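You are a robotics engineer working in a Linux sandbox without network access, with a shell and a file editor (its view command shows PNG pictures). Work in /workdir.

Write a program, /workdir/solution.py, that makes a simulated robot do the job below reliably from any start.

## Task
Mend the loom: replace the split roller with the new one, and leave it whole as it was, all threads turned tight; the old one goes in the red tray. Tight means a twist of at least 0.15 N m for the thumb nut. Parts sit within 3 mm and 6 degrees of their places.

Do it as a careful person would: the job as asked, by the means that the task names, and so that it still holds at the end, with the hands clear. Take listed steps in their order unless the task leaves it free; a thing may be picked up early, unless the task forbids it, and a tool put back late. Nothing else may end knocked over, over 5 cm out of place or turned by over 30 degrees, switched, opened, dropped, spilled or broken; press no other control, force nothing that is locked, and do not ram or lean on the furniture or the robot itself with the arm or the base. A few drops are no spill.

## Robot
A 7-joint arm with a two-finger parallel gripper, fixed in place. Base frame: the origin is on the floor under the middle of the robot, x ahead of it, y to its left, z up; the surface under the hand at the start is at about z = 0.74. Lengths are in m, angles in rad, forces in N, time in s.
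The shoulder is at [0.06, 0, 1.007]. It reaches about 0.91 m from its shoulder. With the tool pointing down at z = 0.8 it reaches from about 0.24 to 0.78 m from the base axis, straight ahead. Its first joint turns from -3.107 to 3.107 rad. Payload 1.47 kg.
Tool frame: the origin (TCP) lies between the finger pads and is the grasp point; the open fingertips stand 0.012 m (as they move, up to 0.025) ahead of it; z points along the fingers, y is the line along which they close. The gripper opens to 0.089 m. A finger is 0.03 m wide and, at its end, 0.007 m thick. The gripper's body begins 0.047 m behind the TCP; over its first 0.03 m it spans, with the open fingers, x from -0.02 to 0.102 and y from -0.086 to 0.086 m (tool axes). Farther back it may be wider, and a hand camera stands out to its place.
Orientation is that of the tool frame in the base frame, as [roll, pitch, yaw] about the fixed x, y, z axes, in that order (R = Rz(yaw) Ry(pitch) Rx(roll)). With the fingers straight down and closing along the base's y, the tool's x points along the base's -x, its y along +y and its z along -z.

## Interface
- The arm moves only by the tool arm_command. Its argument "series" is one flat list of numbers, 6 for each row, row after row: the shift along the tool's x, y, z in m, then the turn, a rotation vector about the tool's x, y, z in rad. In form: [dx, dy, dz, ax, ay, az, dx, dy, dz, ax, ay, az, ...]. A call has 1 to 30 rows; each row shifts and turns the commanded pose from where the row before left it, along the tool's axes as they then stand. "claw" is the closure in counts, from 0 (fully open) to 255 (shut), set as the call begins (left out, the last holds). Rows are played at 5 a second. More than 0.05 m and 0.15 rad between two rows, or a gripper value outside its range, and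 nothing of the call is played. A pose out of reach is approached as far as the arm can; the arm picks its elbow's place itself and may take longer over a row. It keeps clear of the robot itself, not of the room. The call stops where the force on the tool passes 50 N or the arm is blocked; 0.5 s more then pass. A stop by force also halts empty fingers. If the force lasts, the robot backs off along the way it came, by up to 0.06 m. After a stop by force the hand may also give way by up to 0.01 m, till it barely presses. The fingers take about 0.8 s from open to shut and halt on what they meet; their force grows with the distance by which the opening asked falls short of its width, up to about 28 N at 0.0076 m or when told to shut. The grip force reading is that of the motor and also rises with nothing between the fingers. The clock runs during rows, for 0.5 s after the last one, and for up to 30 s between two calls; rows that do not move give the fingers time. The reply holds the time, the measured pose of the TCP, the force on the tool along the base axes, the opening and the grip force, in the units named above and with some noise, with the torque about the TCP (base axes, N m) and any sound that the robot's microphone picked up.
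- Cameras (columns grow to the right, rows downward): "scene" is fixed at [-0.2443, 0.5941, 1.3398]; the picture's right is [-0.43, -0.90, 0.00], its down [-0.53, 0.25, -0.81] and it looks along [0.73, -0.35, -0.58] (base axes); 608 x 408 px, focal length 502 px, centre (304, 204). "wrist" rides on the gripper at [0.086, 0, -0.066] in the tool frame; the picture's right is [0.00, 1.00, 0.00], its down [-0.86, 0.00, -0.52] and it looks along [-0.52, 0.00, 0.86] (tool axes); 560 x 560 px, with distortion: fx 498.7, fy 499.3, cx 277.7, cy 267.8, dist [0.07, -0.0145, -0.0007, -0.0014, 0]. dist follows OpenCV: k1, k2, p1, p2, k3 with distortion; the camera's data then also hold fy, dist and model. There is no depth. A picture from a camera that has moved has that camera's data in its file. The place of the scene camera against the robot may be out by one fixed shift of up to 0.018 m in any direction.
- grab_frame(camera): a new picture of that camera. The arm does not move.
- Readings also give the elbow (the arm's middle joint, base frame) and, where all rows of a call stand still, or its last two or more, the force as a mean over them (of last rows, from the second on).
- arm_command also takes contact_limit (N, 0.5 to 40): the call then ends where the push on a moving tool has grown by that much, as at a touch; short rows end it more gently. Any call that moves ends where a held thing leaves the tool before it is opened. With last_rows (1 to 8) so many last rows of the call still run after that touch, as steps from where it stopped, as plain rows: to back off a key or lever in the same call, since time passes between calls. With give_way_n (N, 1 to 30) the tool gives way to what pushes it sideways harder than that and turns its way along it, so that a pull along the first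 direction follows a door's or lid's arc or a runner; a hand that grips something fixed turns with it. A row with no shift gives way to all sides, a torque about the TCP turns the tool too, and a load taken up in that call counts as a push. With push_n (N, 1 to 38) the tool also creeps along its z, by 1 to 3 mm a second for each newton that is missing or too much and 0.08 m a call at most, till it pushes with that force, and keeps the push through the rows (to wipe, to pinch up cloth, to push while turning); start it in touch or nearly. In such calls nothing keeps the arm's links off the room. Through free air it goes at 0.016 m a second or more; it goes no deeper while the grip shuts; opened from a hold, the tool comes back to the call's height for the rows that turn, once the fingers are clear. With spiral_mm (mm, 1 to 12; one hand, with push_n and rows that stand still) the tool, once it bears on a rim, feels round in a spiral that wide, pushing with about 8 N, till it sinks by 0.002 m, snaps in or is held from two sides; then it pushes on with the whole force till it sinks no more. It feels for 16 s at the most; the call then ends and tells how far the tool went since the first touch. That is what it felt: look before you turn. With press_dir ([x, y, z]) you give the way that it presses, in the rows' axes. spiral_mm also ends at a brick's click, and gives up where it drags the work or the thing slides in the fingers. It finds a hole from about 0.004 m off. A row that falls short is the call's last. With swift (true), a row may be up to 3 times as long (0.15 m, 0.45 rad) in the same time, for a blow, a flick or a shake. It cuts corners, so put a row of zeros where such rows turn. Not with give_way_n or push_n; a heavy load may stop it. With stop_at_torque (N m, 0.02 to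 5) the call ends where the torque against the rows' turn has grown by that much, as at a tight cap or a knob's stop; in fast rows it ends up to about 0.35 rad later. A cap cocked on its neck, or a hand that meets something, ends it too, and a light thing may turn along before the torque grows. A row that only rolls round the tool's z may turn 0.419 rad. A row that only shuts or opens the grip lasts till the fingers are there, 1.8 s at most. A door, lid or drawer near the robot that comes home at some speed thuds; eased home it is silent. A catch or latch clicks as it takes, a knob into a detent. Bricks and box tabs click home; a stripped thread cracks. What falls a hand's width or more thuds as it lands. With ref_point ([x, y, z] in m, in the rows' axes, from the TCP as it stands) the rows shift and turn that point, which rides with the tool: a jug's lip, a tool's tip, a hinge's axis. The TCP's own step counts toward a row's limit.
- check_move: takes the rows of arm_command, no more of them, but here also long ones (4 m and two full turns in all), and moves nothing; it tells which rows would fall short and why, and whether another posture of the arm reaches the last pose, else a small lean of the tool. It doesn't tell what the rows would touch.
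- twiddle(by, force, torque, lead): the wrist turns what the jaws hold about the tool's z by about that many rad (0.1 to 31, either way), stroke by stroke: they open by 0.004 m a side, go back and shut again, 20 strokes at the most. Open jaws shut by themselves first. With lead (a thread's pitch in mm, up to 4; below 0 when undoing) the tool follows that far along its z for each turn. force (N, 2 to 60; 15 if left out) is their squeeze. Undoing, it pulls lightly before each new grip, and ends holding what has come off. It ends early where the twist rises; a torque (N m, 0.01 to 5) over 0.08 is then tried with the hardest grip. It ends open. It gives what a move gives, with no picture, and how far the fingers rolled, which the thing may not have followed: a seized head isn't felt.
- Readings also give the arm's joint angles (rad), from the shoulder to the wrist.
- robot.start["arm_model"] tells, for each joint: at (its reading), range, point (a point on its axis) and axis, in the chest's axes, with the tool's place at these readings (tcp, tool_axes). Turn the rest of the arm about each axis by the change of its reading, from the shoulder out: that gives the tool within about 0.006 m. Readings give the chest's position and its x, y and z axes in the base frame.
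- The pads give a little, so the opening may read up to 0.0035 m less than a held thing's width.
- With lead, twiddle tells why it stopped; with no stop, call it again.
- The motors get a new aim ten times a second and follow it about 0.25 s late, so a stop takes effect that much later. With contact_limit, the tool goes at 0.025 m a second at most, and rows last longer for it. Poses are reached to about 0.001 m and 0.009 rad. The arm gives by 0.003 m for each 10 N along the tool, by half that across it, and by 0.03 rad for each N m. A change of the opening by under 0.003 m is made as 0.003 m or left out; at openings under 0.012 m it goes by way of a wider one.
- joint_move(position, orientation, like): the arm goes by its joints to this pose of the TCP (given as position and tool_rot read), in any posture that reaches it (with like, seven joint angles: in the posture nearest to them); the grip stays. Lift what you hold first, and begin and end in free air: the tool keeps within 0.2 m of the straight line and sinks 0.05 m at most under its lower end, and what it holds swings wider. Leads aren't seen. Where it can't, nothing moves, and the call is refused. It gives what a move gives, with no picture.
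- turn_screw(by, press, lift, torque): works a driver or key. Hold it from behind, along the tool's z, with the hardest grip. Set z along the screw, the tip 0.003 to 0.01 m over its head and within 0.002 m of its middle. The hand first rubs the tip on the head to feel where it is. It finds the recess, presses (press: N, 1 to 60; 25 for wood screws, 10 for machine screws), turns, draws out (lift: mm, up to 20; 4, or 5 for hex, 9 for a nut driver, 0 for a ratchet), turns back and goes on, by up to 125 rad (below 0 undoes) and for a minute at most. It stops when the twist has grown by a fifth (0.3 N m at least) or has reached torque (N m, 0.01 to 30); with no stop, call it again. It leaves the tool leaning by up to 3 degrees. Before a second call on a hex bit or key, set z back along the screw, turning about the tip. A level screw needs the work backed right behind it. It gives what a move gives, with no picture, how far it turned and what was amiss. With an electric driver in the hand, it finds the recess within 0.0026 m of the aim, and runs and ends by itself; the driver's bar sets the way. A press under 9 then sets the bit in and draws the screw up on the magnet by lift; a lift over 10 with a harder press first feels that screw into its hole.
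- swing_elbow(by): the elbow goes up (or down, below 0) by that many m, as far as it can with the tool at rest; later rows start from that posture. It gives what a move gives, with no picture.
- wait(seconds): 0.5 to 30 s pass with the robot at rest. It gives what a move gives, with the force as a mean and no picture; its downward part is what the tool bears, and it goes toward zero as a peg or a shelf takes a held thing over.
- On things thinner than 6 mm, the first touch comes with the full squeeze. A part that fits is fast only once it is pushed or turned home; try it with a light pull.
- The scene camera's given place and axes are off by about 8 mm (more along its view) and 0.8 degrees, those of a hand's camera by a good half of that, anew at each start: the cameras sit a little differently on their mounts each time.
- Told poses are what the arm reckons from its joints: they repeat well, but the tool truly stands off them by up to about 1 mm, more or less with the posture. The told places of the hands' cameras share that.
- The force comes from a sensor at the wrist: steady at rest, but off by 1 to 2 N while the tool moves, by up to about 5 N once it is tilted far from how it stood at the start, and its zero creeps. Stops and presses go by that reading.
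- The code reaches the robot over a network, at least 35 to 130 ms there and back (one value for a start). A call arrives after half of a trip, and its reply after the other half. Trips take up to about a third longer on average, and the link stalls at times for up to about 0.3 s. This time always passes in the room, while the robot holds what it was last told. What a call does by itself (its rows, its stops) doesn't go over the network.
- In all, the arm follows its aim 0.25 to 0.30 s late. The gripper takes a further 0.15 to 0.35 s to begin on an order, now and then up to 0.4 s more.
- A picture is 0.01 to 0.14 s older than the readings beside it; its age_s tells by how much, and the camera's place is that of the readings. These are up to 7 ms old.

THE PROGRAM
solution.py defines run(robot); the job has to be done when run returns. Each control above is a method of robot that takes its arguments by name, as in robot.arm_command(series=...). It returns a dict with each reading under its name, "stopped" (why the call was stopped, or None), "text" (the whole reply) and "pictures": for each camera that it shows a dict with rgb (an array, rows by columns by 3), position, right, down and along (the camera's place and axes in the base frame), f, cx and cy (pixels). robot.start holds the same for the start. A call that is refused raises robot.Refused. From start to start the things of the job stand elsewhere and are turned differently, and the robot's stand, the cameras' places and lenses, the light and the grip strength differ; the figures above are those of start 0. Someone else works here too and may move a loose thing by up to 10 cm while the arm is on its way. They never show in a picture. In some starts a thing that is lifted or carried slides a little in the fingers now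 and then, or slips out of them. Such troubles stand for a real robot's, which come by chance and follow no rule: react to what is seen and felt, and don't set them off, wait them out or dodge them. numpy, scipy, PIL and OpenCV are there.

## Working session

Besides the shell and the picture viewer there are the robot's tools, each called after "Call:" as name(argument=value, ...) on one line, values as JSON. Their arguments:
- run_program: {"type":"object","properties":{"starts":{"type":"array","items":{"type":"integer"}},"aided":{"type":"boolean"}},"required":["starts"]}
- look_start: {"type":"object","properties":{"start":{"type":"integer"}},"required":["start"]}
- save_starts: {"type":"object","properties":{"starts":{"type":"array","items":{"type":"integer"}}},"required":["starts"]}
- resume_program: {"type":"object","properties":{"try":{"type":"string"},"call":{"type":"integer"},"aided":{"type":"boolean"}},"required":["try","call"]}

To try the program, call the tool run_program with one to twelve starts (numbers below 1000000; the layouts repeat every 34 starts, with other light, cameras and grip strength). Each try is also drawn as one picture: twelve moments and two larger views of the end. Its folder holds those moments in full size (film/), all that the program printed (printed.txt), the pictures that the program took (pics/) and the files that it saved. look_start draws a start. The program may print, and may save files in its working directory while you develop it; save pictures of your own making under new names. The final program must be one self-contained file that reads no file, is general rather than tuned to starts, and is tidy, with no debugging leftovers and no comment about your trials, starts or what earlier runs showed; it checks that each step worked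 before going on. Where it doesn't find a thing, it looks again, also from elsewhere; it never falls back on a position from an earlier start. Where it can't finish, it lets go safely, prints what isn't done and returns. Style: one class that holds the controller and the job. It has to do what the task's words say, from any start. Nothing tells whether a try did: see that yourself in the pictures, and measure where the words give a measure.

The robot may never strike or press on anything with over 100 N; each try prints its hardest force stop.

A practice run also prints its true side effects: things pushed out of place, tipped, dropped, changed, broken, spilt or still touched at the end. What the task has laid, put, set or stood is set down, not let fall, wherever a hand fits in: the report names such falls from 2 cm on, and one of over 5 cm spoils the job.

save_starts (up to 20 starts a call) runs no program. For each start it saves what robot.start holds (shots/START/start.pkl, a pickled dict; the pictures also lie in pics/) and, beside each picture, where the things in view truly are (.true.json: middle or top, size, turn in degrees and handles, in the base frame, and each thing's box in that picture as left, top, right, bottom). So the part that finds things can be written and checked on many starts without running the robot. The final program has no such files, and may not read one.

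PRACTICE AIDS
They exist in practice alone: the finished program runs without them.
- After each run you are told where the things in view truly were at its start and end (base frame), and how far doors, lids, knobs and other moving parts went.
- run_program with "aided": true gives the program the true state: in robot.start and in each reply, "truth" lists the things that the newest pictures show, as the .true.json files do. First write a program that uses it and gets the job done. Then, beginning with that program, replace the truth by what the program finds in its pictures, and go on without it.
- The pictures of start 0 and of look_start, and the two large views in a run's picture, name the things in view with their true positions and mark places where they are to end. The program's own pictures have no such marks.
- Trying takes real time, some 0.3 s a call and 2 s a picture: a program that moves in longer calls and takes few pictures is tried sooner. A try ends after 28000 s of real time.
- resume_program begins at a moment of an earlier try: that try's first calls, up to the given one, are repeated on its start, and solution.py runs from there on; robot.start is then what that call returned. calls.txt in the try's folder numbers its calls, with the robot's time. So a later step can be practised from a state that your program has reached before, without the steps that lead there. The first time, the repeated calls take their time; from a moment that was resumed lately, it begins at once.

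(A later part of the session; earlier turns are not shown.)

```bash
cd /workdir && sed -n 1,520p src/main.py
```

```text
"""Mend the loom: swap its split roller for the new one and turn every thumb nut tight.

Each thing is modelled by a few blocks and cylinders. The models are fitted to the edges in the
wrist camera's pictures, and they also serve to choose grasps that are in reach and clear of the rest.
Poses are 4 x 4 matrices in the base frame. A part that can be held has its origin in the middle of
its underside (a roller: on its axis), its length along y, and is gripped along x.
"""
from collections import namedtuple
from contextlib import suppress
from itertools import chain, islice, permutations, product
from operator import itemgetter
from types import SimpleNamespace

import cv2
import numpy as np
from scipy.spatial.transform import Rotation

X, Y, Z = np.eye(3)
MM, DEGREE, FULL_TURN = 0.001, np.pi / 180, 2 * np.pi
SIDES = (-1, 1)
STILL = [0.0] * 6
by_score = itemgetter(0)

TABLE = 0.74
BOARD_THICKNESS = 12 * MM
LOOM_BASE = 18 * MM
LOOM_HEIGHT = 90 * MM
ROLLER_SEAT, BAR_SEAT, NUT_SEAT = np.array([[120, 0, 41], [94, 0, 62], [94, 55, 74]]) * MM
LEAFLET_LEAN = 27 * DEGREE
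BEVEL = 0.2 * MM
LEAD = 1 * MM
THREAD_TURNS = 6
TIGHT = 0.23  # N m: the 0.15 asked for, and a margin for the sensor's noise
FULL_OPENING = 88.9 * MM
CAMERA_TILT = 0.545  # between the wrist camera's line of sight and the fingers
ATTEMPTS = 10


class Trouble(Exception):
    """A step did not work."""


def frame(place=(0, 0, 0), axes=np.eye(3)):
    pose = np.eye(4)
    pose[:3, :3], pose[:3, 3] = axes, place
    return pose


def turn(vector):
    return Rotation.from_rotvec(vector).as_matrix()


def turn_of(axes):
    return Rotation.from_matrix(axes).as_rotvec()


def spin(vector):
    return frame(axes=turn(vector))


def pose_of(row):
    return frame(row[:3], turn(row[3:]))


def row_of(pose):
    return np.r_[pose[:3, 3], turn_of(pose[:3, :3])]


def inverse(pose):
    return frame(-pose[:3, 3] @ pose[:3, :3], pose[:3, :3].T)


def apply(pose, points):
    return np.asarray(points, float) @ pose[:3, :3].T + pose[:3, 3]


def lifted(pose, height):
    return frame(height * Z) @ pose


def unit(vectors):
    return vectors / (np.linalg.norm(vectors, axis=-1, keepdims=True) + 1e-12)


def wrap(angle):
    return (angle + np.pi) % FULL_TURN - np.pi


def heading(vector):
    return np.arctan2(vector[1], vector[0])


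def tilt_of(pose):
    return np.arccos(np.clip(pose[2, 2], -1, 1))


def levelled(pose):
    return frame(pose[:3, 3], turn(heading(pose[:3, 0]) * Z))


def downward(yaw):
    """Axes of a tool that points down with its camera toward yaw."""
    return turn(yaw * Z) @ np.diag([1.0, -1.0, -1.0])


def lookup(image, pixels):
    pixels = np.asarray(pixels, np.float32)
    return cv2.remap(image, pixels[..., 0], pixels[..., 1], cv2.INTER_LINEAR, borderMode=cv2.BORDER_REPLICATE)


# A block, or the cylinder along the given axis that fills it.
Solid = namedtuple("Solid", "centre half axis")


def block(xs, ys, zs, axis=None):
    low, high = np.sort([xs, ys, zs]).T * MM
    return Solid((low + high) / 2, (high - low) / 2, axis)


def post(radius, zs, x=0, y=0):
    return block((x - radius, x + radius), (y - radius, y + radius), zs, axis=2)


def shaft(radius, ys, z=0):
    return block((-radius, radius), ys, (z - radius, z + radius), axis=1)


def outline(solid, eye, spacing):
    """Points and directions of a solid's edges, and of its contour as seen from eye."""
    half, lines, points, ways = solid.half - BEVEL, [], [], []
    if solid.axis is None:
        lines = [(k, np.roll([0, a, b], k) * half) for k, a, b in product(range(3), SIDES, SIDES)]
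    else:
        along, first, second = np.roll(np.eye(3), -solid.axis, axis=0)
        radius = half @ first
        angles = np.linspace(0, FULL_TURN, max(12, int(FULL_TURN * radius / spacing)), endpoint=False)
        spokes = np.outer(np.cos(angles), first) + np.outer(np.sin(angles), second)
        sight = (eye - solid.centre) * (1 - along)
        slant = min(radius / (np.linalg.norm(sight) + 1e-9), 1)
        for side in SIDES:
            points.append(radius * spokes + side * half * along)
            ways.append(np.cross(along, spokes))
            spoke = slant * unit(sight) + side * np.sqrt(1 - slant ** 2) * np.cross(along, unit(sight))
            lines.append((solid.axis, radius * spoke))
    for k, middle in lines:
        count = int(2 * half[k] / spacing)
        points.append(middle + np.outer((np.arange(count) - (count - 1) / 2) * spacing, np.eye(3)[k]))
        ways.append(np.tile(np.eye(3)[k], (count, 1)))
    return solid.centre + np.vstack(points), np.vstack(ways)


def hides(solid, points, eye):
    """Which of the points lie behind or inside the solid as seen from eye."""
    origin, sight, half = points - solid.centre, eye - points + 1e-9, solid.half - 1.7 * BEVEL
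    ends = np.array([-half - origin, half - origin]) / sight
    enter, leave = ends.min(0), ends.max(0)
    if solid.axis is not None:
        plane = np.arange(3) != solid.axis
        origin, sight = origin[:, plane], sight[:, plane]
        square = (sight ** 2).sum(1)
        middle = -(origin * sight).sum(1) / square
        spread = middle ** 2 - ((origin ** 2).sum(1) - half[plane][0] ** 2) / square
        root = np.sign(spread) * np.sqrt(abs(spread))
        enter[:, plane], leave[:, plane] = (middle - root)[:, None], (middle + root)[:, None]
    return np.maximum(enter.max(1), 0) < np.minimum(leave.min(1), 1)


def distance(solids, points):
    """Signed distance of each point from the nearest of the solids."""
    gaps = []
    for solid in solids:
        offset = abs(points - solid.centre)
        if solid.axis is not None:
            plane = np.arange(3) != solid.axis
            offset[..., plane] = np.linalg.norm(offset[..., plane], axis=-1, keepdims=True) * [1, 0]
        beyond = offset - solid.half
        gaps.append(np.linalg.norm(np.maximum(beyond, 0), axis=-1) + np.minimum(beyond.max(-1), 0))
    return np.min(gaps, axis=0)


def filling(solids, counts):
    """A lattice of points through each solid's bounding block."""
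    lattice = np.array(list(product(*(np.linspace(-1, 1, count) for count in counts))))
    return np.vstack([solid.centre + solid.half * lattice for solid in solids])


def finger_reach(opening):
    """How far the fingertips stand ahead of the TCP."""
    return np.interp(opening / MM, [26, 36, 45, 60, 89], [24.8, 24.2, 23.3, 20.8, 12]) * MM


def head_height(tilt):
    """How high the middle of a nut's head is when the nut lies on the ground at that tilt."""
    return max(12.2 * np.sin(tilt) + 4.6 * abs(np.cos(tilt)), 7 * np.sin(tilt) + 11 * np.cos(tilt)) * MM


def bar_height(tilt):
    """How high the middle of the bar's wood is when the bar stands on end or lies on its spring."""
    return max(66 * np.sin(tilt), -12 * np.cos(tilt)) * MM


def fingers(opening, reach):
    """The blocks that make up the fingers, in the tool's frame, in pairs from the tips back."""
    half, tip = opening / 2 / MM, reach / MM
    return [block((-15, 15), (side * half, side * (half + thickness)), (tip - far, tip - near))
            for near, far, thickness in ((0, 7, 7), (7, 42, 13), (42, 52, 24), (52, 75, 38)) for side in SIDES]


def hand_points(opening, width):
    """Points of the hand, in the tool's frame, while it closes from opening to width."""
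    front, links = 42 + opening / 2 / MM, 72 + opening / 6 / MM
    palm = [block((-20, 102), (-front, front), (-77, -47)), block((-20, 20), (-links, links), (-77, -47))]
    back = [block((-57, -20), (-20, 20), (-130, -70)), block((-40, 40), (-52, 52), (-130, -77)),
            block((-48, 48), (-56, 56), (-230, -130))]
    opened, closed = (fingers(gap, finger_reach(width)) for gap in (opening, width))
    tips = closed[:2] + opened[:4]
    return np.vstack([filling(tips, (11, 5, 3)), filling(opened[2:], (5, 3, 4)),
                      filling(palm, (10, 10, 4)), filling(back, (7, 8, 7))])


# The things' shapes, in mm. A cheek of the loom is made of three stretches, the low one being the slot for a roller.
CHEEK = (((64, 114.5), 62), ((114.5, 125.5), 36), ((125.5, 148), 62))
SHAPES = {
    "frame": [block((-148, 148), (-64, 64), (0, 18))]
    + [block(end * np.array(xs), (46 * side, 64 * side), (18, top))
       for end, side, (xs, top) in product(SIDES, SIDES, CHEEK)]
    + [post(3, (62, 83), 94 * end, 55 * side) for end, side in product(SIDES, SIDES)],
    "bar": [block((-8, 8), (-44, 44), (0, 12)), shaft(3, (-34, 34), 15)]
    + [block((-32, 32), (44 * side, 66 * side), (0, 12)) for side in SIDES]
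    + [post(3.6, (11, 12), 0, 55 * side) for side in SIDES],
    "nut": [post(7, (0, 6.5)), post(12.7, (6.5, 15.5)), post(3, (15, 16))],
    "roller": [shaft(14, (-43.5, 43.5)), shaft(14, (-1.7, 1.7)), shaft(5, (-64, -43.5)), shaft(5, (43.5, 64))],
    "tray": [block((-50, 50), (-85, 85), (0, 4))]
    + [block((47 * side, 50 * side), (-85, 85), (4, 22)) for side in SIDES]
    + [block((-47, 47), (82 * side, 85 * side), (4, 22)) for side in SIDES],
    "board": [block((-340, 340), (-150, 150), (-12, 0)), block((-334, 334), (-144, 144), (-1, 0))],
}
EXTENTS = {kind: np.max([abs(solid.centre) + solid.half for solid in SHAPES[kind]], axis=0) for kind in SHAPES}
# The tray is smoothly rounded: only the straight stretches of its rim show as edges.
OUTLINES = {**SHAPES, "tray": [block((47 * side, 50 * side), (-77, 77), (21, 22)) for side in SIDES]
            + [block((-42, 42), (82 * side, 85 * side), (21, 22)) for side in SIDES]}

# level: height of the telling cross-section; red, yellow: ranges of log(R / G) and log(G / B).
Look = namedtuple("Look", "level red yellow")
LOOKS = {
    "bar": Look(11 * MM, (0.18, 0.6), (0.05, 0.6)),
    "nut": Look(11 * MM, (-0.05, 0.7), (0.55, 3)),
    "roller": Look(0, (-0.05, 0.33), (-0.05, 0.6)),
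    "tray": Look(21 * MM, (0.55, 3), (-0.3, 0.5)),
}
# Brightness counts for less than hue in an edge, since shadows and wood grain change mainly the former.
CONTRAST = np.array([[0.3, 0.3, 0.3], [1.0, -1.0, 0.0], [0.4, 0.4, -0.8]], np.float32).T

# level: height of the gripped spot; rest: height of the origin over what the part lies on;
# entry: height over its seat at which the part first meets the loom; depths: how far the fingertips pass the spot.
Handling = namedtuple("Handling", "width level rest entry depths pitches offsets")
HANDLING = {
    "bar": Handling(16 * MM, 6 * MM, 0, 21 * MM, (3.5,), (0, 6, 14, -14, 24, -24), (0, -18, 18)),
    "nut": Handling(25 * MM, 11 * MM, 0, 3 * MM, (7.5,), (0, 6, 10, 14, -14, 20, 30), (0, 6, -6)),
    "roller": Handling(28 * MM, 0, 14 * MM, 35 * MM, (9, 6, 4), (0, 8, -8, 16, -16, 24, 32), (0, -16, 16)),
}
# Tilts, in degrees, at which a part stays by itself, and those at which a nut is let go on its way back to upright.
RESTS = {"bar": (0, 90, 180), "nut": (0, 52, 90, 180), "roller": (0,)}
NUT_STAGES = (0, 52, 106)
# Turns the bar over so that only its spring changes sides.
OVERTURN = frame(12 * MM * Z, turn(np.pi * Y))
Grip = namedtuple("Grip", "cost pose opening")
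# Steps back from a grip: till the fingers are clear of the part, and till the camera sees it well.
CLEAR, HOVER = frame(-25 * MM * Z), frame(-60 * MM * Z)
# Where to try, round the place that the pictures give, till a part goes in.
PROBES = [1.1 * MM * np.array([x, y, 0]) for a, b in ((0, 1), (1, 1), (0, 2), (1, 2), (2, 1))
          for x, y in ((0, 0), (a, b), (-a, -b), (b, -a), (-b, a))]
# Ways to turn a nut, in degrees: how far the hand leans to gain reach, and the sweep of one stroke.
STROKES = ((0, 240), (6, 135), (10, 135), (14, 135), (14, 90), (20, 90))


class LoomMender:
    """Holds what is known of the scene, and sees, moves and does the job by it."""

    def __init__(self, robot):
        self.robot = robot
        self.reading = robot.start
        self.aim = self.tool()
        self.mount = inverse(self.aim) @ self.told_camera(robot.start["pictures"]["wrist"])
        self.camera_error = np.eye(4)
        arm = robot.start["arm_model"]
        joints, last_axis = np.array(arm["point"]), np.array(arm["axis"][6])
        hand = np.array(arm["tcp"]) - joints[5]
        self.shoulder = joints[1] + robot.start["chest position"]
        self.arm_length = np.linalg.norm(joints[3] - joints[1]) + np.linalg.norm(joints[5] - joints[3])
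        self.hand_length, self.hand_offset = abs(hand @ last_axis), np.linalg.norm(np.cross(hand, last_axis))
        self.parts, self.failed = [], []
        self.board = self.loom = self.tray = self.old = self.new = self.end = None
        self.bars, self.nuts = {}, {}
        self.held = self.in_hand = self.grip = self.stud = None
        self.idle_torque = 0.0

    # ---------------------------------------------------------------- the scene

    def add(self, name, kind, pose=None, seat=None):
        """Enters a part; one that sits in the loom has a seat, its pose in the loom's frame."""
        pose = pose if seat is None else self.loom.pose @ seat
        part = SimpleNamespace(name=name, kind=kind, pose=pose, seat=seat, home=seat, lost=False)
        self.parts.append(part)
        return part

    def others(self, *parts):
        return [other for other in self.parts if other.pose is not None and all(other is not part for part in parts)]

    def assembly(self):
        return [self.loom] + [part for part in self.parts if part.seat is not None]

    def felt(self):
        return self.loom.pose[2, 3] if self.loom else TABLE + BOARD_THICKNESS

    def room(self, points, parts, enough=30 * MM):
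        """Least distance of the points from the parts, or enough if they are farther off than that."""
        gap = enough
        for part in parts:
            local, solids = apply(inverse(part.pose), points), SHAPES[part.kind]
            near = local[np.all(abs(local) < EXTENTS[part.kind] + enough, axis=1)]
            if len(near):
                gap = min(gap, distance(solids, near).min())
        return gap

    def clearance(self, points, enough, *ignored):
        """Least distance of the points from the things, the table and the leaflet that leans back behind them."""
        to_board = inverse(self.board.pose)
        foot = max([0.17] + [apply(to_board @ part.pose, filling(SHAPES["roller"], (2, 2, 2)))[:, 1].max()
                             for part in self.others(self.held) if part.kind == "roller"])
        height = points[:, 2] - self.felt() + BOARD_THICKNESS
        leaflet = (foot - apply(to_board, points)[:, 1]) * np.cos(LEAFLET_LEAN) + height * np.sin(LEAFLET_LEAN)
        return min(height.min(), leaflet.min(), self.room(points, self.others(*ignored), enough))

    # ---------------------------------------------------------------- pictures

    def told_camera(self, picture):
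        axes = np.array([picture[name] for name in ("right", "down", "along")]).T
        return frame(picture["position"], Rotation.from_matrix(axes).as_matrix())

    def view_of(self, picture):
        told = self.told_camera(picture)
        return SimpleNamespace(rgb=cv2.GaussianBlur(picture["rgb"].astype(np.float32), (0, 0), 0.9), lens=picture,
                               told=told, tool=told @ inverse(self.mount), opening=self.reading["grip_width"])

    def snap(self):
        return self.view_of(self.robot.grab_frame(camera="wrist")["pictures"]["wrist"])

    def camera(self, view):
        return view.told @ self.camera_error

    def project(self, view, points, camera=None):
        local = apply(inverse(self.camera(view) if camera is None else camera), points)
        x, y = np.moveaxis(local[..., :2] / np.maximum(local[..., 2:], 0.01), -1, 0)
        k1, k2, p1, p2, k3 = view.lens["dist"]
        square = np.minimum(x * x + y * y, 1)
        radial = 1 + square * (k1 + square * (k2 + square * k3))
        column = x * radial + 2 * p1 * x * y + p2 * (square + 2 * x * x)
        row = y * radial + 2 * p2 * x * y + p1 * (square + 2 * y * y)
        return np.stack([column * view.lens["f"] + view.lens["cx"], row * view.lens["fy"] + view.lens["cy"]], -1)

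    def in_picture(self, view, pixels):
        return np.all((pixels > 3) & (pixels < np.array(view.rgb.shape[1::-1]) - 4), axis=-1)

    def visible(self, view, points, parts):
        """Which points are in the picture and hidden by neither the parts nor the fingers."""
        seen = self.in_picture(view, self.project(view, points))
        own = fingers(view.opening, finger_reach(view.opening))
        own = [solid._replace(half=solid.half + 1.5 * MM) for solid in own]
        for pose, solids in [(part.pose, SHAPES[part.kind]) for part in parts] + [(view.tool, own)]:
            local, eye = apply(inverse(pose), points), apply(inverse(pose), self.camera(view)[:3, 3])
            for solid in solids:
                seen[seen] = ~hides(solid, local[seen], eye)
        return seen

    def edges(self, view, parts):
        """Points and directions of the parts' edges that should show in the picture."""
        eye, points, ways = self.camera(view)[:3, 3], [], []
        for part in parts:
            spacing = {"nut": 1.5, "board": 8}.get(part.kind, 3) * MM
            for solid in OUTLINES[part.kind]:
                local, way = outline(solid, apply(inverse(part.pose), eye), spacing)
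                points.append(apply(part.pose, local))
                ways.append(way @ part.pose[:3, :3].T)
        points, ways = np.vstack(points), np.vstack(ways)
        keep = self.visible(view, points, parts + self.others(self.board, *parts))
        keep &= abs((ways * unit(points - eye)).sum(1)) < 0.95
        return points[keep], ways[keep]

    def matches(self, view, points, ways, tolerance, shift):
        """For each edge point: the nearest edge in the picture, its normal, and how good the match is (0 to 1).

        With shift, all points first move together, by up to that many pixels, to where they fit best.
        """
        reach = max(shift, int(2 * tolerance)) + 2
        pixels = self.project(view, points)
        along = unit(self.project(view, points + MM * ways) - pixels)
        across = along[:, ::-1] * [1, -1]
        lines = pixels[:, None] + np.arange(-reach - 2, reach + 3)[:, None] * across[:, None]
        colours = sum(lookup(view.rgb, lines + k * along[:, None]) for k in (-1.5, 0, 1.5)) / 3
        strength = np.linalg.norm((colours[:, 2:] - colours[:, :-2]) @ CONTRAST, axis=2)
        strength /= colours.mean((1, 2))[:, None] + 40
        steps = range(-shift, shift + 1, 1 + shift // 60)
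        shifts = [move for move in product(steps, steps) if np.hypot(*move) <= shift]
        shifted = np.rint(across @ np.transpose(shifts)).astype(int)
        scores = np.take_along_axis(strength / (strength + 0.1), shifted + reach + 1, axis=1).sum(0)
        left, middle, right = strength[:, :-2], strength[:, 1:-1], strength[:, 2:]
        peaks = np.clip((right - left) / np.maximum(4 * middle - 2 * left - 2 * right, 1e-6), -1, 1)
        offsets = np.arange(-reach, reach + 1) + peaks
        quality = (middle >= np.maximum(left, right)) * middle ** 2 / (middle ** 2 + 0.08 ** 2)
        quality = quality * np.exp(-0.5 * ((offsets - shifted[:, [np.argmax(scores)]]) / tolerance) ** 2)
        best = np.arange(len(points)), np.argmax(quality, axis=1)
        return pixels + across * offsets[best][:, None], across, quality[best]

    def fit(self, views, parts, slack, shift=12, camera_slack=STILL):
        """Moves the parts as one body till their edges lie on those in the pictures; returns how well they do.

        slack tells how far off the first part may be along and about its levelled axes, camera_slack the same
        for the camera on its mount.
        """
        pivot, starts, first_error = levelled(parts[0].pose), [part.pose for part in parts], self.camera_error
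        slack, state = np.r_[slack, camera_slack], np.zeros(12)
        free = np.flatnonzero(slack)

        def motion(state):
            return pivot @ pose_of(state[:6]) @ inverse(pivot)

        def misses(state):
            moved, error = motion(state), first_error @ pose_of(state[6:])
            return np.concatenate([
                ((self.project(view, apply(moved, points), view.told @ error) - found) * across).sum(1)
                for view, points, found, across, _ in pairs])

        for number, tolerance in enumerate((4, 3, 3, 2, 2, 1.5, 1.5, 1.2)):
            sighted, back = [(view, *self.edges(view, parts)) for view in views], inverse(motion(state))
            pairs = [(view, apply(back, points), *self.matches(view, points, ways, tolerance, shift * (number < 2)))
                     for view, points, ways in sighted if len(points) > 20]
            if not pairs:
                return 0.0
            weights = quality = np.concatenate([pair[-1] for pair in pairs])
            miss = misses(state)
            slopes = np.array([misses(state + 1e-5 * np.eye(12)[k]) - miss for k in free]).T * slack[free] / 1e-5
            for _ in range(5):
                weighted = slopes.T * weights / 4
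                pull = weighted @ miss + state[free] / slack[free]
                change = -np.linalg.solve(weighted @ slopes + np.eye(len(free)), pull)
                weights = quality / (1 + (2 * (miss + slopes @ change) / tolerance) ** 2)
            state[free] += change * slack[free]
            self.camera_error = first_error @ pose_of(state[6:])
            for part, start in zip(parts, starts):
                part.pose = motion(state) @ start
        return quality.mean()

    def coloured(self, rgb, kind):
        logs, look = np.log(rgb + 8), LOOKS[kind]
        red, yellow = logs[..., 0] - logs[..., 1], logs[..., 1] - logs[..., 2]
        return (look.red[0] < red) & (red < look.red[1]) & (look.yellow[0] < yellow) & (yellow < look.yellow[1])

    def colour_share(self, view, part):
        """The share of the part's cross-section that shows in its colour."""
        solids = SHAPES[part.kind]
        local = filling(solids, (6, 6, 1)) * [1, 1, 0] + LOOKS[part.kind].level * Z
        points = apply(part.pose, local[distance(solids, local) < -0.5 * MM])
        points = points[self.visible(view, points, self.others(part, self.board))]
        if not len(points):
            return 0.0
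        return self.coloured(lookup(view.rgb, self.project(view, points)[None]), part.kind).mean()

    def has_ring(self, view, roller):
        """Whether the brass ring, which is poor in blue, shows round the roller's middle."""
        angles = np.linspace(-0.8, 0.8, 11)
        arcs = [np.c_[14 * np.sin(angles), np.full(11, y), 14 * np.cos(angles)] * MM for y in range(-8, 9)]
        blue = lookup(view.rgb, self.project(view, apply(roller.pose, arcs)))[..., 2] + 8
        return np.median(np.minimum(blue[:-10], blue[10:]) / blue[5:-5], axis=1).max() > 1.15

    def has_spring(self, view, bar):
        """Whether the steel spring, which is bluer than the wood beside it, shows along the bar."""
        lines = [[(x, y, z) for y in range(-30, 31)] for x, z in ((0, 16), (-6, 12), (6, 12))]
        colours = lookup(view.rgb, self.project(view, apply(bar.pose, np.array(lines) * MM))).mean(1) + 8
        blue = colours[:, 2] / colours[:, 0]
        return blue[0] > 1.1 * blue[1:].min()

    def confirm(self, views, part, slack, shift=12):
        """Fits a single part; if the pictures do not bear it out, it is left where it was and 0 is returned."""
        before = part.pose
        support = self.fit(views, [part], slack, shift)
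        if support > 0.33 and self.colour_share(views[-1], part) > 0.4:
            return support
        part.pose = before
        return 0.0

    def guesses(self, view, kind, height, count=3, roll=0):
        """Level poses at that height, best first, at which the kind's outline and colour suit a picture from above.

        With roll, the outline is that of a part which is rolled so far about its length, and looks narrower.
        """
        level, cell, size, camera = LOOKS[kind].level, 1.5 * MM, 190, self.camera(view)
        middle = camera[:3, 3] + camera[:3, 2] * (height + level - camera[2, 3]) / camera[2, 2]
        ticks = np.arange(-size, size + 1) * cell
        grid = np.stack([*np.meshgrid(ticks, ticks), np.zeros((len(ticks),) * 2)], -1)
        pixels = self.project(view, middle + grid)
        plan, inside = lookup(view.rgb, pixels), self.in_picture(view, pixels)
        down, right = np.gradient(plan @ CONTRAST, axis=(0, 1))
        field = ((right + 1j * down) ** 2).sum(-1) / (plan.mean(-1) + 40) ** 2
        field *= inside / (abs(field) + 0.04 ** 2)
        real, imaginary = (cv2.GaussianBlur(np.float32(layer), (0, 0), 0.8) for layer in (field.real, field.imag))
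        colour = self.coloured(plan, kind) & inside
        eye, known = camera[:3, 3], [part for part in self.others() if part.kind == kind]
        colour[colour] = self.visible(view, eye + 2 * (middle + grid[colour] - eye), known)
        colour = colour.astype(np.float32)
        section = [solid._replace(half=solid.half + Z) for solid in SHAPES[kind]
                   if solid.axis != 1 and abs(solid.centre[2] - level) < solid.half[2]] or SHAPES[kind]
        extent = int(max(np.linalg.norm(abs(solid.centre[:2]) + solid.half[:2]) for solid in section) / cell) + 3
        patch = grid[size - extent:size + extent + 1, size - extent:size + extent + 1]
        yaws, scores = np.arange(0, 1 if kind == "nut" else 180, 3) * DEGREE, []
        for yaw in yaws:
            gap = distance(section, patch @ turn(yaw * Z) / [np.cos(roll), 1, 1]) / cell
            down, right = np.gradient(gap)
            rim = np.exp(-gap ** 2) * (right + 1j * down) ** 2
            edge = (cv2.filter2D(real, -1, rim.real) + cv2.filter2D(imaginary, -1, rim.imag)) / abs(rim).sum()
```

```bash
cd /workdir && sed -n 520,1040p src/main.py
```

```text
            edge = (cv2.filter2D(real, -1, rim.real) + cv2.filter2D(imaginary, -1, rim.imag)) / abs(rim).sum()
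            scores.append(edge * cv2.filter2D(colour, -1, (gap < 0) / (gap < 0).sum()))
        best, which, poses = np.max(scores, axis=0), np.argmax(scores, axis=0), []
        while len(poses) < count and best.max() > 0.1:
            spot = np.unravel_index(np.argmax(best), best.shape)
            poses.append(frame(middle + grid[spot] - level * Z, turn(yaws[which[spot]] * Z)))
            best[np.linalg.norm(grid - grid[spot], axis=-1) < 15 * MM] = 0
        return poses

    def postures(self, kind, pose):
        """The poses, about a level one, in which a part of that kind may have come to rest."""
        if kind == "nut":
            tilts = (0, 26, 52, 71, 90, 112, 134, 156, 180)
            angles = [(yaw, -tilt, 0) for tilt in tilts for yaw in range(0, 360 if tilt % 180 else 1, 30)]
        else:
            pitches = [0] if kind == "tray" else range(-48, 49, 12)
            rolls = range(-72, 73, 18) if kind == "bar" else [0]
            angles = [(0, pitch, roll) for pitch, roll in product(pitches, rolls) if abs(pitch) + abs(roll) < 85]
        middle = frame(LOOKS[kind].level * Z)
        return [pose @ middle @ frame(axes=axes) @ inverse(middle)
                for axes in Rotation.from_euler("ZXY", angles, degrees=True).as_matrix()]

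    def likeness(self, views, part, pose, shift):
        """A quick measure of how well the pictures show the part in about that pose."""
        part.pose, qualities = pose, [np.zeros(30 * len(views))]
        for view in views:
            points, ways = self.edges(view, [part])
            if len(points) > 20:
                qualities.append(self.matches(view, points, ways, 2, shift)[2])
        return np.concatenate(qualities).mean()

    def readings(self, views, part, seeds, shift):
        """The poses, each with its support, that the pictures bear out for a part near one of the level seeds."""
        postures = [pose for seed in seeds for pose in self.postures(part.kind, seed)]
        postures.sort(key=lambda pose: -self.likeness(views, part, pose, shift))
        height = 20 * MM if len(views) > 1 else 3 * MM
        slack = [10 * MM, 10 * MM, height, 0.15 * (part.kind != "tray"), 0.15 * (part.kind == "bar"), 0.15]
        found = []
        for part.pose in postures[:10]:
            support = self.confirm(views, part, slack, shift)
            if support:
                if part.kind == "bar" and not self.has_spring(views[-1], part):
                    part.pose = part.pose @ OVERTURN
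                self.bed_down(part)
                support = (support + self.confirm(views, part, self.slack(part), shift=2)) / 2
                ringless = part.kind == "roller" and not any(self.has_ring(view, part) for view in views)
                if not ringless and not self.buried(part):
                    found.append((support, part.pose))
        return found

    def recognise(self, views, part):
        """Searches pictures, the last one from above, for a loose part; gives it the pose that fits best, or None."""
        def near(pose, shift):
            middle = frame(LOOKS[part.kind].level * Z)
            return self.readings(views, part, [levelled(pose @ middle) @ inverse(middle)], shift)

        last, part.pose, stereo = part.pose, None, len(views) > 1
        heights = [0] if part.kind == "tray" else HANDLING[part.kind].rest + np.array([0, 18, 40, 65]) * MM
        seeds = [pose for height in heights for pose in self.guesses(views[-1], part.kind, self.felt() + height)]
        hints = [last] if stereo else []
        if part.kind == "bar" and not stereo:
            hints = self.guesses(views[-1], "bar", self.felt() + 35 * MM, roll=50 * DEGREE)
        found = self.readings(views, part, seeds, 22 if stereo else 5)
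        for hint in hints:
            found += near(hint, 22 if stereo else 12)
        if found and stereo and part.kind == "nut":
            # A nut looks much the same from all sides: its tilt shows best once its place is known.
            found += near(max(found, key=by_score)[1], 8)
        part.pose = max([(0.42, None)] + found, key=by_score)[1]
        return part.pose is not None

    def buried(self, part):
        """Whether the part would lie well inside another thing."""
        points = filling(SHAPES[part.kind], (3, 5, 3))
        points = apply(part.pose, points[distance(SHAPES[part.kind], points) < BEVEL])
        over_table = points[:, 2].min() - self.felt() + BOARD_THICKNESS
        return min(over_table, self.room(points, self.others(part))) < -5 * MM

    def bed_down(self, part):
        """Lays a part that is seen nearly at rest on the felt, the table or the loom's base exactly there."""
        middle, rest = frame(LOOKS[part.kind].level * Z), LOOKS[part.kind].level
        pose, tilt = part.pose @ middle, tilt_of(part.pose)
        if part.kind == "nut":
            if abs(self.rest_of(part) * DEGREE - tilt) < 0.2:
                tilt = self.rest_of(part) * DEGREE
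            pose = frame(pose[:3, 3], turn((heading(pose[:3, 2]) - np.pi / 2) * Z) @ turn(-tilt * X))
            part.pose, rest = pose @ inverse(middle), head_height(tilt)
        elif tilt < 0.05 and part.kind != "roller":
            pose = levelled(pose)
        else:
            return
        for height in self.felt() + rest + np.array([0, -BOARD_THICKNESS, LOOM_BASE]):
            if abs(pose[2, 3] - height) < 3.5 * MM:
                part.pose = lifted(pose, height - pose[2, 3]) @ inverse(middle)

    def rest_of(self, part):
        return min(RESTS[part.kind], key=lambda tilt: abs(tilt * DEGREE - tilt_of(part.pose)))

    def slack(self, part):
        """How far a loose part may be off; a roller also rests askew, on a batten or over the board's edge."""
        askew = part.kind == "roller"
        return [8 * MM, 8 * MM, (1.5 if askew else 0.1) * MM, 0.01 * askew, 0, 0.1]

    # ---------------------------------------------------------------- moving

    def tool(self):
        return frame(self.reading["position"], Rotation.from_euler("xyz", self.reading["tool_rot"]).as_matrix())

    def outward(self, point):
        return heading(point - self.shoulder)

    def wrist(self, pose):
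        """Where the wrist joint is with the tool at this pose; it stands off the tool's axis toward the shoulder."""
        flange = pose[:3, 3] - self.hand_length * pose[:3, 2]
        return flange + self.hand_offset * unit(np.cross(pose[:3, 2], np.cross(self.shoulder - flange, pose[:3, 2])))

    def spare_reach(self, pose):
        """How much the arm could still stretch, or fold, with the tool at this pose."""
        span = np.linalg.norm(self.wrist(pose) - self.shoulder)
        return min(self.arm_length - span, span - 0.22)

    def play(self, rows, **options):
        """Plays rows of any number; tells whether all ran. Raises Trouble if a held part gets lost."""
        done, start, wanted = True, self.aim, self.aim
        for first in range(0, len(rows), 30):
            series = []
            for row in rows[first:first + 30]:
                # The arm takes four decimals: what a row loses by that is made up in the next.
                wanted = wanted @ pose_of(np.array(row))
                rounded = row_of(inverse(self.aim) @ wanted).round(4)
                self.aim = self.aim @ pose_of(rounded)
                series += rounded.tolist()
            self.reading = self.robot.arm_command(series=series, **options)
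            lag = self.lag()
            if self.reading["stopped"] or np.linalg.norm(lag[:3]) > 5 * MM or np.linalg.norm(lag[3:]) > 0.04:
                # After a touch the arm's aim stays on the line of the rows; after other stops it is where the tool is.
                way = unit((self.aim - start)[:3, 3])
                on_line = frame(way * (way @ (self.tool() - start)[:3, 3])) @ start
                touched = "force on the tool changed" in str(self.reading["stopped"])
                self.aim, done = on_line if touched else self.tool(), False
                break
        if self.held:
            self.held.pose = self.tool() @ self.in_hand
            if self.reading["grip_width"] < 2.5 * MM:
                part, self.held = self.held, None
                part.lost = True
                raise Trouble(f"the {part.name} slipped out of the fingers")
        return done

    def coordinates(self, pose, roll=0.0):
        """Place, lean and yaw of a tool pose; the yaw is counted on as the last joint, now at roll, would turn."""
        lean = unit(np.cross(-Z, pose[:3, 2])) * np.arccos(np.clip(-pose[2, 2], -1, 1))
        near = self.outward(pose[:3, 3]) - roll
        return np.r_[pose[:3, 3], lean, near + wrap(heading(turn(-lean) @ pose[:3, 0]) - near)]

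    def rows_through(self, goals, stride=0.03):
        """Rows that lead straight from goal to goal and come to rest at each corner."""
        here, rows = self.coordinates(self.aim, self.reading["joint angles"][6]), []
        for goal in goals:
            there = self.coordinates(goal)
            if np.allclose(goal[:3, :3], turn(here[3:6]) @ downward(here[6]), atol=0.2):
                there[6] = here[6] + wrap(there[6] - here[6])
            change = there - here
            length = max(np.linalg.norm(change[:3]) / stride, (np.linalg.norm(change[3:6]) + abs(change[6])) / 0.14)
            if length > 0.2 or goal is goals[-1]:
                poses = [frame(c[:3], turn(c[3:6]) @ downward(c[6])) for c in np.linspace(here, there, int(length) + 2)]
                rows += [STILL] * bool(rows) + [row_of(inverse(a) @ b) for a, b in zip(poses, poses[1:])]
                here = there
        return rows

    def lag(self):
        return row_of(inverse(self.aim) @ self.tool())

    def move(self, *goals, stride=0.03, **options):
        """Goes through free air. A small miss there corrects the reckoning slowly, a lasting large one at once."""
        if not self.play(self.rows_through(goals, stride), **options):
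            raise Trouble(f"the arm did not arrive: {self.reading['stopped'] or 'out of reach'}")
        if np.linalg.norm(self.lag()[:3]) > 2 * MM:
            self.play([STILL])
        if np.linalg.norm(self.lag()[:3]) > 2 * MM:
            self.aim = self.tool()
            self.play(self.rows_through(goals[-1:]))
        self.aim = self.aim @ pose_of(self.lag() / 6)

    def pulled_in(self, pose):
        """This pose or, if it is out of reach, one a little nearer to the robot."""
        inward = unit((self.shoulder - pose[:3, 3]) * [1, 1, 0])
        poses = [frame(step * inward) @ pose for step in np.arange(0, 60, 3) * MM]
        return max(poses, key=lambda pose: min(self.spare_reach(pose), 8 * MM))

    def hand_and_load(self):
        """Points of the hand and of what it holds, in the tool's frame."""
        points = hand_points(self.reading["grip_width"], 0)
        if self.held:
            points = np.vstack([points, apply(self.in_hand, filling(SHAPES[self.held.kind], (3, 9, 3)))])
        return points

    def raised(self, pose):
        """The nearest pose in reach above this one at which the hand and its load pass over all things."""
        tops = [part.pose[2, 3] + abs(part.pose[2, :3]) @ EXTENTS[part.kind]
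                for part in self.others(self.held) if part.seat is None and not part.lost]
        height = max([self.felt() + LOOM_HEIGHT] + tops) + 15 * MM
        return self.pulled_in(lifted(pose, max(0, height - apply(pose, self.hand_and_load())[:, 2].min())))

    def early_descent(self, goal):
        """The first pose on the way to the goal from which the rest of the way is clear at the goal's height."""
        back, points, first = (self.aim - goal)[:3, 3] * [1, 1, 0], self.hand_and_load(), goal
        for pose in [frame(share * back) @ goal for share in np.linspace(0, 1, 21)]:
            if min(self.spare_reach(pose), self.clearance(apply(pose, points), 10 * MM, self.held)) < 9 * MM:
                break
            first = pose
        return first

    def travel(self, goal, low=False, **options):
        """Goes to the goal over all things; with low, it comes down as early as it can."""
        descent = self.early_descent(goal) if low else goal
        self.move(self.raised(self.aim), self.raised(descent), descent, goal, **options)

    def straighten(self):
        """Takes the arm, high over the table, to a posture with its rolling joints far from their stops."""
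        self.play(self.rows_through([lifted(self.raised(self.aim), 0.08)]))
        yaw = float(self.outward(self.aim[:3, 3]))
        place = np.r_[self.shoulder[:2] + 0.5 * turn(yaw * Z)[:2, 0], self.felt() + 0.32]
        with suppress(self.robot.Refused):
            self.reading = self.robot.joint_move(position=place.tolist(), orientation=[np.pi, 0, yaw],
                                                 like=[yaw, 0.2, 0, 1.6, 0, 1.3, 0])
        self.aim = self.tool()

    def unwind(self):
        """Raises an elbow that has drifted aside, and straightens an arm that has wound itself up."""
        def drift():
            return abs(np.array(self.reading["joint angles"])[[2, 4]]).max()

        if drift() > 0.5:
            self.reading = self.robot.swing_elbow(by=0.2)
        if drift() > 1.4:
            self.straighten()

    def claw(self, opening):
        return int(round(255 * (1 - opening / FULL_OPENING)))

    def feel(self, goal, stride, limit=3.0):
        """Moves gently toward goal; tells whether something stood in the way, so that a second try got no farther."""
        way = unit(goal[:3, 3] - self.aim[:3, 3])
        for _ in range(5):
            before = self.tool()
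            if self.play(self.rows_through([goal], stride), contact_limit=limit):
                return False
            if (self.tool() - before)[:3, 3] @ way < 0.4 * MM:
                break
        return True

    def look(self, target, range_=0.42, yaw=None, tilt=CAMERA_TILT):
        """Aims the camera at a point, with the hand leaning as little as the reach allows, and takes a picture."""
        sideways = unit(np.cross(target - self.shoulder, Z))
        yaw = self.outward(target) if yaw is None else yaw
        for more, lean in product((0, 0.06, 0.12), sorted(np.arange(-0.6, 0.9, 0.04), key=abs)):
            axes = turn(lean * sideways) @ downward(yaw) @ turn(tilt * Y)
            pose = frame(target - axes @ apply(self.mount, (range_ + more) * Z), axes)
            if self.spare_reach(pose) > 0.02 and self.clearance(apply(pose, hand_points(FULL_OPENING, 0)), 0.03) > 0.02:
                self.move(self.raised(self.aim), pose, pose, claw=0)
                return self.snap()
        raise Trouble("there is no pose in reach from which to look")

    # ---------------------------------------------------------------- finding

    def ground_points(self, picture):
        """For each pixel, the point at the felt's height that it looks toward; a level look leads far away."""
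        rows, columns = np.indices(picture["rgb"].shape[:2])
        rays = np.stack([columns - picture["cx"], rows - picture["cy"], np.full(rows.shape, picture["f"])], -1)
        rays = rays @ self.told_camera(picture)[:3, :3].T
        return picture["position"] + rays * (self.felt() - picture["position"][2]) / np.minimum(rays[..., 2:], -1)

    def felt_points(self, pictures):
        """The points near the robot at which one camera's pictures show green felt."""
        rgb = np.hstack([cv2.GaussianBlur(picture["rgb"].astype(np.float32), (0, 0), 1.2) for picture in pictures])
        points = np.hstack([self.ground_points(picture)[..., :2] for picture in pictures])
        usable = (np.linalg.norm(points, axis=-1) < 1.1) & (rgb.max(2) < 235)
        green = np.log(rgb + 8) @ [-0.65, 1, -0.35] * usable
        mask = usable & (green > np.percentile(green, [40, 97]).mean())
        mask = cv2.morphologyEx(mask.astype(np.uint8), cv2.MORPH_OPEN, np.ones((3, 3)))
        _, labels, stats, _ = cv2.connectedComponentsWithStats(mask)
        areas = np.r_[0, stats[1:, cv2.CC_STAT_AREA]]
        return points[areas[labels] > 0.08 * areas.max()]

    def place_board(self, pictures):
        """Lays the board, its y away from the robot, on the felt in the pictures; tells whether all of it shows."""
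        points = self.felt_points(pictures)
        if not len(points):
            return False
        centre, size, angle = cv2.minAreaRect(points.astype(np.float32))
        centre, yaw = np.r_[centre, self.felt()], (angle + 90 * (size[0] < size[1])) * DEGREE
        whole = np.allclose(sorted(size), 2 * EXTENTS["board"][[1, 0]], rtol=0, atol=0.07)
        if not whole:
            yaw = self.outward(centre) - np.pi / 2
        yaw += np.pi * (np.sin(self.outward(centre) - yaw) < 0)
        self.board.pose = frame(centre, turn(yaw * Z))
        return whole

    def find_board(self):
        """Places the board roughly; where the scene camera does not show all of it, the hand looks from above."""
        ahead = turn((self.outward(self.aim[:3, 3]) - np.pi / 2) * Z)
        self.board = self.add("board", "board", frame(self.felt() * Z + 0.6 * ahead[:, 1], ahead))
        if self.place_board([self.robot.start["pictures"]["scene"]]):
            return
        for _ in range(3):
            if self.place_board([view.lens for view in islice(self.overviews(), 3)]):
                return
        raise Trouble("the green board is not to be seen")

    def overviews(self, first=None):
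        """Yields pictures from above: of a given point, then of the board, then of the table round it."""
        if first is not None:
            yield self.look(first, 0.36)
        spots = [(0.22, 0.04), (0, 0.04), (-0.24, 0.04), (-0.42, 0), (-0.26, 0.18), (0, 0.18), (0.26, 0.18),
                 (0.42, 0), (0.22, -0.14), (0, -0.14), (-0.24, -0.14)]
        for x, y in spots:
            yield self.look(apply(self.board.pose, (x, y, 0)), yaw=heading(self.board.pose[:3, 1]))

    def place_loom(self, pose):
        self.loom.pose = pose
        for part in self.assembly()[1:]:
            part.pose = pose @ part.seat

    def recognise_loom(self, view):
        """Places the loom, pointing roughly as before, by a pair of thumb nuts that shows in the picture."""
        before, parts, eye = self.loom.pose, self.assembly(), self.camera(view)[:3, 3]
        height, found = self.felt() + NUT_SEAT[2], [(0.5, before)]
        for part in parts:
            part.pose = None
        nuts = [pose[:3, 3] for pose in self.guesses(view, "nut", height, count=6)]
        for (first, second), end in product(permutations(nuts, 2), SIDES):
            across = second - first
            scale = 2 * NUT_SEAT[1] / np.linalg.norm(across)
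            if abs(scale - 1) < 0.15 and across @ before[:3, 1] > 0:
                pair = frame(eye + scale * ((first + second) / 2 - eye), turn((heading(across) - np.pi / 2) * Z))
                self.place_loom(pair @ frame(-NUT_SEAT * [end, 0, 1]))
                found.append((self.fit([view], parts, [5 * MM, 5 * MM, 10 * MM, 0, 0, 0.03], 10), self.loom.pose))
        self.place_loom(max(found, key=by_score)[1])
        return self.loom.pose is not before

    def track_loom(self, view):
        """Brings the loom's pose up to date; raises Trouble if the picture does not show it near where it was."""
        before = self.loom.pose
        if self.fit([view], self.assembly(), [5 * MM, 5 * MM, 0.1 * MM, 0, 0, 0.03], shift=22) < 0.3:
            self.place_loom(before)
            self.loom.lost = True
            raise Trouble("the loom is not where it was")

    def find_loom(self, views=()):
        """Searches these pictures, then new ones, for the loom; returns how much higher it looks than it stands."""
        felt = self.felt()
        for view in chain(views, self.overviews(self.loom.pose[:3, 3])):
            if self.recognise_loom(view):
                rise, self.loom.lost = self.felt() - felt, False
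                self.place_loom(lifted(self.loom.pose, -rise))
                return rise
        raise Trouble("the loom is not to be found")

    def examine(self, part):
        """Looks closely, from several sides, at where the part seems to be; tells whether it is there."""
        target = apply(part.pose, LOOKS[part.kind].level * Z)
        sides = [(side * np.pi / 2, 0) for side in SIDES if part is not self.tray] + [(0, CAMERA_TILT)]
        return self.recognise([self.look(target, 0.27, self.outward(target) + yaw, tilt) for yaw, tilt in sides], part)

    def find(self, part):
        """Searches for a loose part: where it was last, then all over the board and round it."""
        last = None if part.pose is None else np.r_[part.pose[:2, 3], self.felt()]
        part.pose, part.lost = None, True
        for view in self.overviews(last):
            if self.recognise([view], part) and self.examine(part):
                part.lost = False
                return
        raise Trouble(f"the {part.name} is not to be found")

    def refresh(self, part):
        """Makes sure of where a loose part is."""
        last = part.pose
        if not self.examine(part):
            part.pose = last
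            self.find(part)

    def darkness(self, views, end):
        """How much darker the roller at that end of the loom is than the bare wood of the cheeks beside it."""
        def brightness(points):
            points = apply(self.loom.pose, np.array(points) * [end, 1, 1] * MM)
            greys = [lookup(view.rgb, self.project(view, points)[None])[0, self.visible(view, points, self.assembly())]
                     for view in views]
            return np.log(np.median(np.vstack(greys)))

        cheeks = product((132, 142), (-58, -52, 52, 58), [62])
        roller = product((117, 120, 123), range(-36, 37, 8), [55])
        return brightness(list(cheeks)) - brightness(list(roller))

    def survey(self):
        """Finds all things, and works out from several sides of the loom how the camera truly sits on the hand."""
        self.parts, self.loom, self.camera_error = [], None, np.eye(4)
        self.straighten()
        self.find_board()
        self.loom = self.add("loom", "frame", self.board.pose)
        rollers = {end: self.add("roller", "roller", seat=frame(ROLLER_SEAT * [end, 1, 1])) for end in SIDES}
        self.bars = {end: self.add("spring bar", "bar", seat=frame(BAR_SEAT * [end, 1, 1])) for end in SIDES}
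        self.nuts = {(end, side): self.add("thumb nut", "nut", seat=frame(NUT_SEAT * [end, side, 1]))
                     for end, side in product(SIDES, SIDES)}
        views = list(islice(self.overviews(), 3))
        self.camera_error = frame(self.find_loom([views[1], views[0], views[2]]) * Z)
        self.end = max(SIDES, key=lambda end: self.darkness(views, end))
        target = self.bars[self.end].pose[:3, 3]
        sides = [(np.pi / 2, 0), (0, CAMERA_TILT), (0, 0.1), (-np.pi / 2, 0)]
        close = [self.look(target, 0.22, heading(self.board.pose[:3, 1]) + yaw, tilt) for yaw, tilt in sides]
        camera_slack = [5 * MM] * 3 + [0.01] * 3
        if self.fit(views + close, self.assembly(), [0.02, 0.02, 0.01, 0, 0, 0.05], 100, camera_slack) < 0.5:
            raise Trouble("the loom does not look the same from all sides")
        self.board.pose[2, 3] = self.felt()
        self.fit(views, [self.board], [0.03, 0.03, 0, 0, 0, 0.03], shift=50)
        self.old = rollers[self.end]
        self.old.name = "split roller"
        self.tray, self.new = self.add("tray", "tray"), self.add("new roller", "roller")
        if not any(self.recognise([view], self.tray) for view in views):
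            self.find(self.tray)
        if not (any(self.recognise([view], self.new) for view in views[::-1]) and self.examine(self.new)):
            self.find(self.new)
        self.new.home = self.old.home

    def check(self, view, part):
        """Brings a part's pose up to date; raises Trouble if the picture does not show it near where it was."""
        if part.seat is not None:
            self.track_loom(view)
        elif not self.confirm([view], part, self.slack(part)):
            part.lost = True
            raise Trouble(f"the {part.name} is not where it was")

    def sits(self, view, part, seat):
        """Whether the picture shows the part at that seat in the loom."""
        before, part.pose = part.pose, self.loom.pose @ seat
        support = self.confirm([view], part, [2 * MM, 2 * MM, 2 * MM, 0.03, 0, 0.03], shift=4)
        miss = row_of(inverse(self.loom.pose @ seat) @ part.pose)
        part.pose = before
        return bool(support) and np.all(abs(miss[:3]) < np.array([2.5, 3.5, 2.5]) * MM)

    def relocate(self, part):
        """Finds a lost part again; it may have fallen into its seat."""
        if part is self.loom:
            self.find_loom()
            return
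        taken = any(other.seat is not None and other.home is part.home for other in self.others(part))
        if part.home is not None and not taken:
            seat = lifted(part.home, THREAD_TURNS * LEAD * (part.kind == "nut"))
            last, part.pose = part.pose, None
            view = self.look(apply(self.loom.pose, seat[:3, 3]), 0.22, tilt=0.2)
            part.pose = last
            self.track_loom(view)
            if self.sits(view, part, seat):
                part.seat, part.pose, part.lost = seat, self.loom.pose @ seat, False
                return
        self.find(part)

    # ---------------------------------------------------------------- choosing grasps

    def grip_of(self, kind, pitch, depth, offset=0, play=16):
        """The tool's pose in the part's frame, pitched about the line along which the fingers close."""
        handling, axes = HANDLING[kind], downward(np.pi / 2) @ turn(pitch * DEGREE * Y)
        cost = abs(pitch) / 8 + abs(offset) / 16 + (handling.depths[0] - depth) / 3 + (play < 16) / 2
        if kind != "roller":
            depth -= 15 * abs(np.sin(pitch * DEGREE))
        spot = handling.level * Z + offset * MM * Y
        pose = frame(spot - (finger_reach(handling.width) - depth * MM) * axes[:, 2], axes)
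        return Grip(cost, pose, handling.width + play * MM)

    def equivalents(self, kind, pose):
        """The poses, each with a cost, in which a part is to the fingers much the same as in this one."""
        if kind == "roller":
            across = unit(np.cross(pose[:3, 1], Z))
            pose = frame(pose[:3, 3], np.column_stack([across, pose[:3, 1], np.cross(across, pose[:3, 1])]))
            return [(abs(roll) / 8, pose @ spin(yaw * Z) @ spin(roll * DEGREE * Y))
                    for roll in range(-32, 33, 4) for yaw in (0, np.pi)]
        if kind == "bar":
            # A bar that lies rolled may be gripped as if it were nearer to level.
            middle, lying = frame(HANDLING[kind].level * Z), np.arcsin(pose[2, 0]) * np.copysign(1, pose[2, 2])
            return [(abs(roll) * 15, pose @ middle @ spin(roll * Y) @ inverse(middle) @ spin(yaw * Z))
                    for roll in np.linspace(0, lying, 1 + int(abs(lying) / 0.15)) for yaw in (0, np.pi)]
        return [(0, pose @ spin(yaw * DEGREE * Z)) for yaw in range(0, 360, 30 if abs(pose[2, 2]) > 0.99 else 360)]

    def awkwardness(self, tool, points, part):
        """What it costs to work with the tool at this pose: infinite if it is out of reach or meets something."""
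        above = lifted(tool, HANDLING[part.kind].entry + 12 * MM)
        spare = min(self.spare_reach(pose) for pose in (tool, tool @ CLEAR, above))
        roll = abs(self.coordinates(tool)[6] - self.outward(tool[:3, 3]))
        # Leaning far outward, the hand would pass through the line of the forearm and flip the wrist.
        lean = tool[:2, 2] @ unit((tool[:3, 3] - self.shoulder)[:2])
        if spare < 6 * MM or roll > 2.75 or lean > 0.6 or self.wrist(tool)[2] < self.felt() + 0.1:
            return np.inf
        way_in = np.vstack([apply(pose, points) for pose in (tool, tool @ CLEAR, tool @ HOVER)])
        room = self.clearance(way_in, 5 * MM, part)
        if room < -0.5 * MM:
            return np.inf
        failures = sum(np.allclose(tool[:3], pose[:3], atol=[0.2, 0.2, 0.2, 5 * MM]) for pose in self.failed)
        return roll / 3 + max(0, 2 - spare / (10 * MM)) + 5 - room / MM + 5 * failures

    def easiest(self, part, grip, poses, limit=np.inf):
        """Of the part's poses, each with a cost, the one that is cheapest with this grip: its cost and the pose."""
        points, best = hand_points(grip.opening, HANDLING[part.kind].width), (limit, None)
        options = [(cost + more, twin) for cost, pose in poses for more, twin in self.equivalents(part.kind, pose)]
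        for cost, pose in sorted(options, key=by_score):
            if cost < best[0]:
                best = min(best, (cost + self.awkwardness(pose @ grip.pose, points, part), pose), key=by_score)
        return best

    def grips(self, kind):
        handling = HANDLING[kind]
        choices = product(handling.pitches, handling.depths, handling.offsets, (16, 8))
        return [self.grip_of(kind, *choice) for choice in choices]

    def tipping_grips(self, nut, target):
        """Grips on a tipped nut with which it can be turned back to that tilt (degrees), the fingers off the ground."""
        tilt, handling, grips = tilt_of(nut.pose), HANDLING["nut"], []
        change = round(tilt / DEGREE - target)
        head = inverse(nut.pose) @ levelled(nut.pose @ frame(handling.level * Z))
        choices = product((90, 270), range(-28, 67, 4)) if change else product(range(0, 360, 15), (0, 14, -14, 28))
        for (yaw, first), shift, play in product(choices, np.arange(-12, 13, 3) * MM, (16, 8)):
            last = first + change * np.sign(180 - yaw)
```

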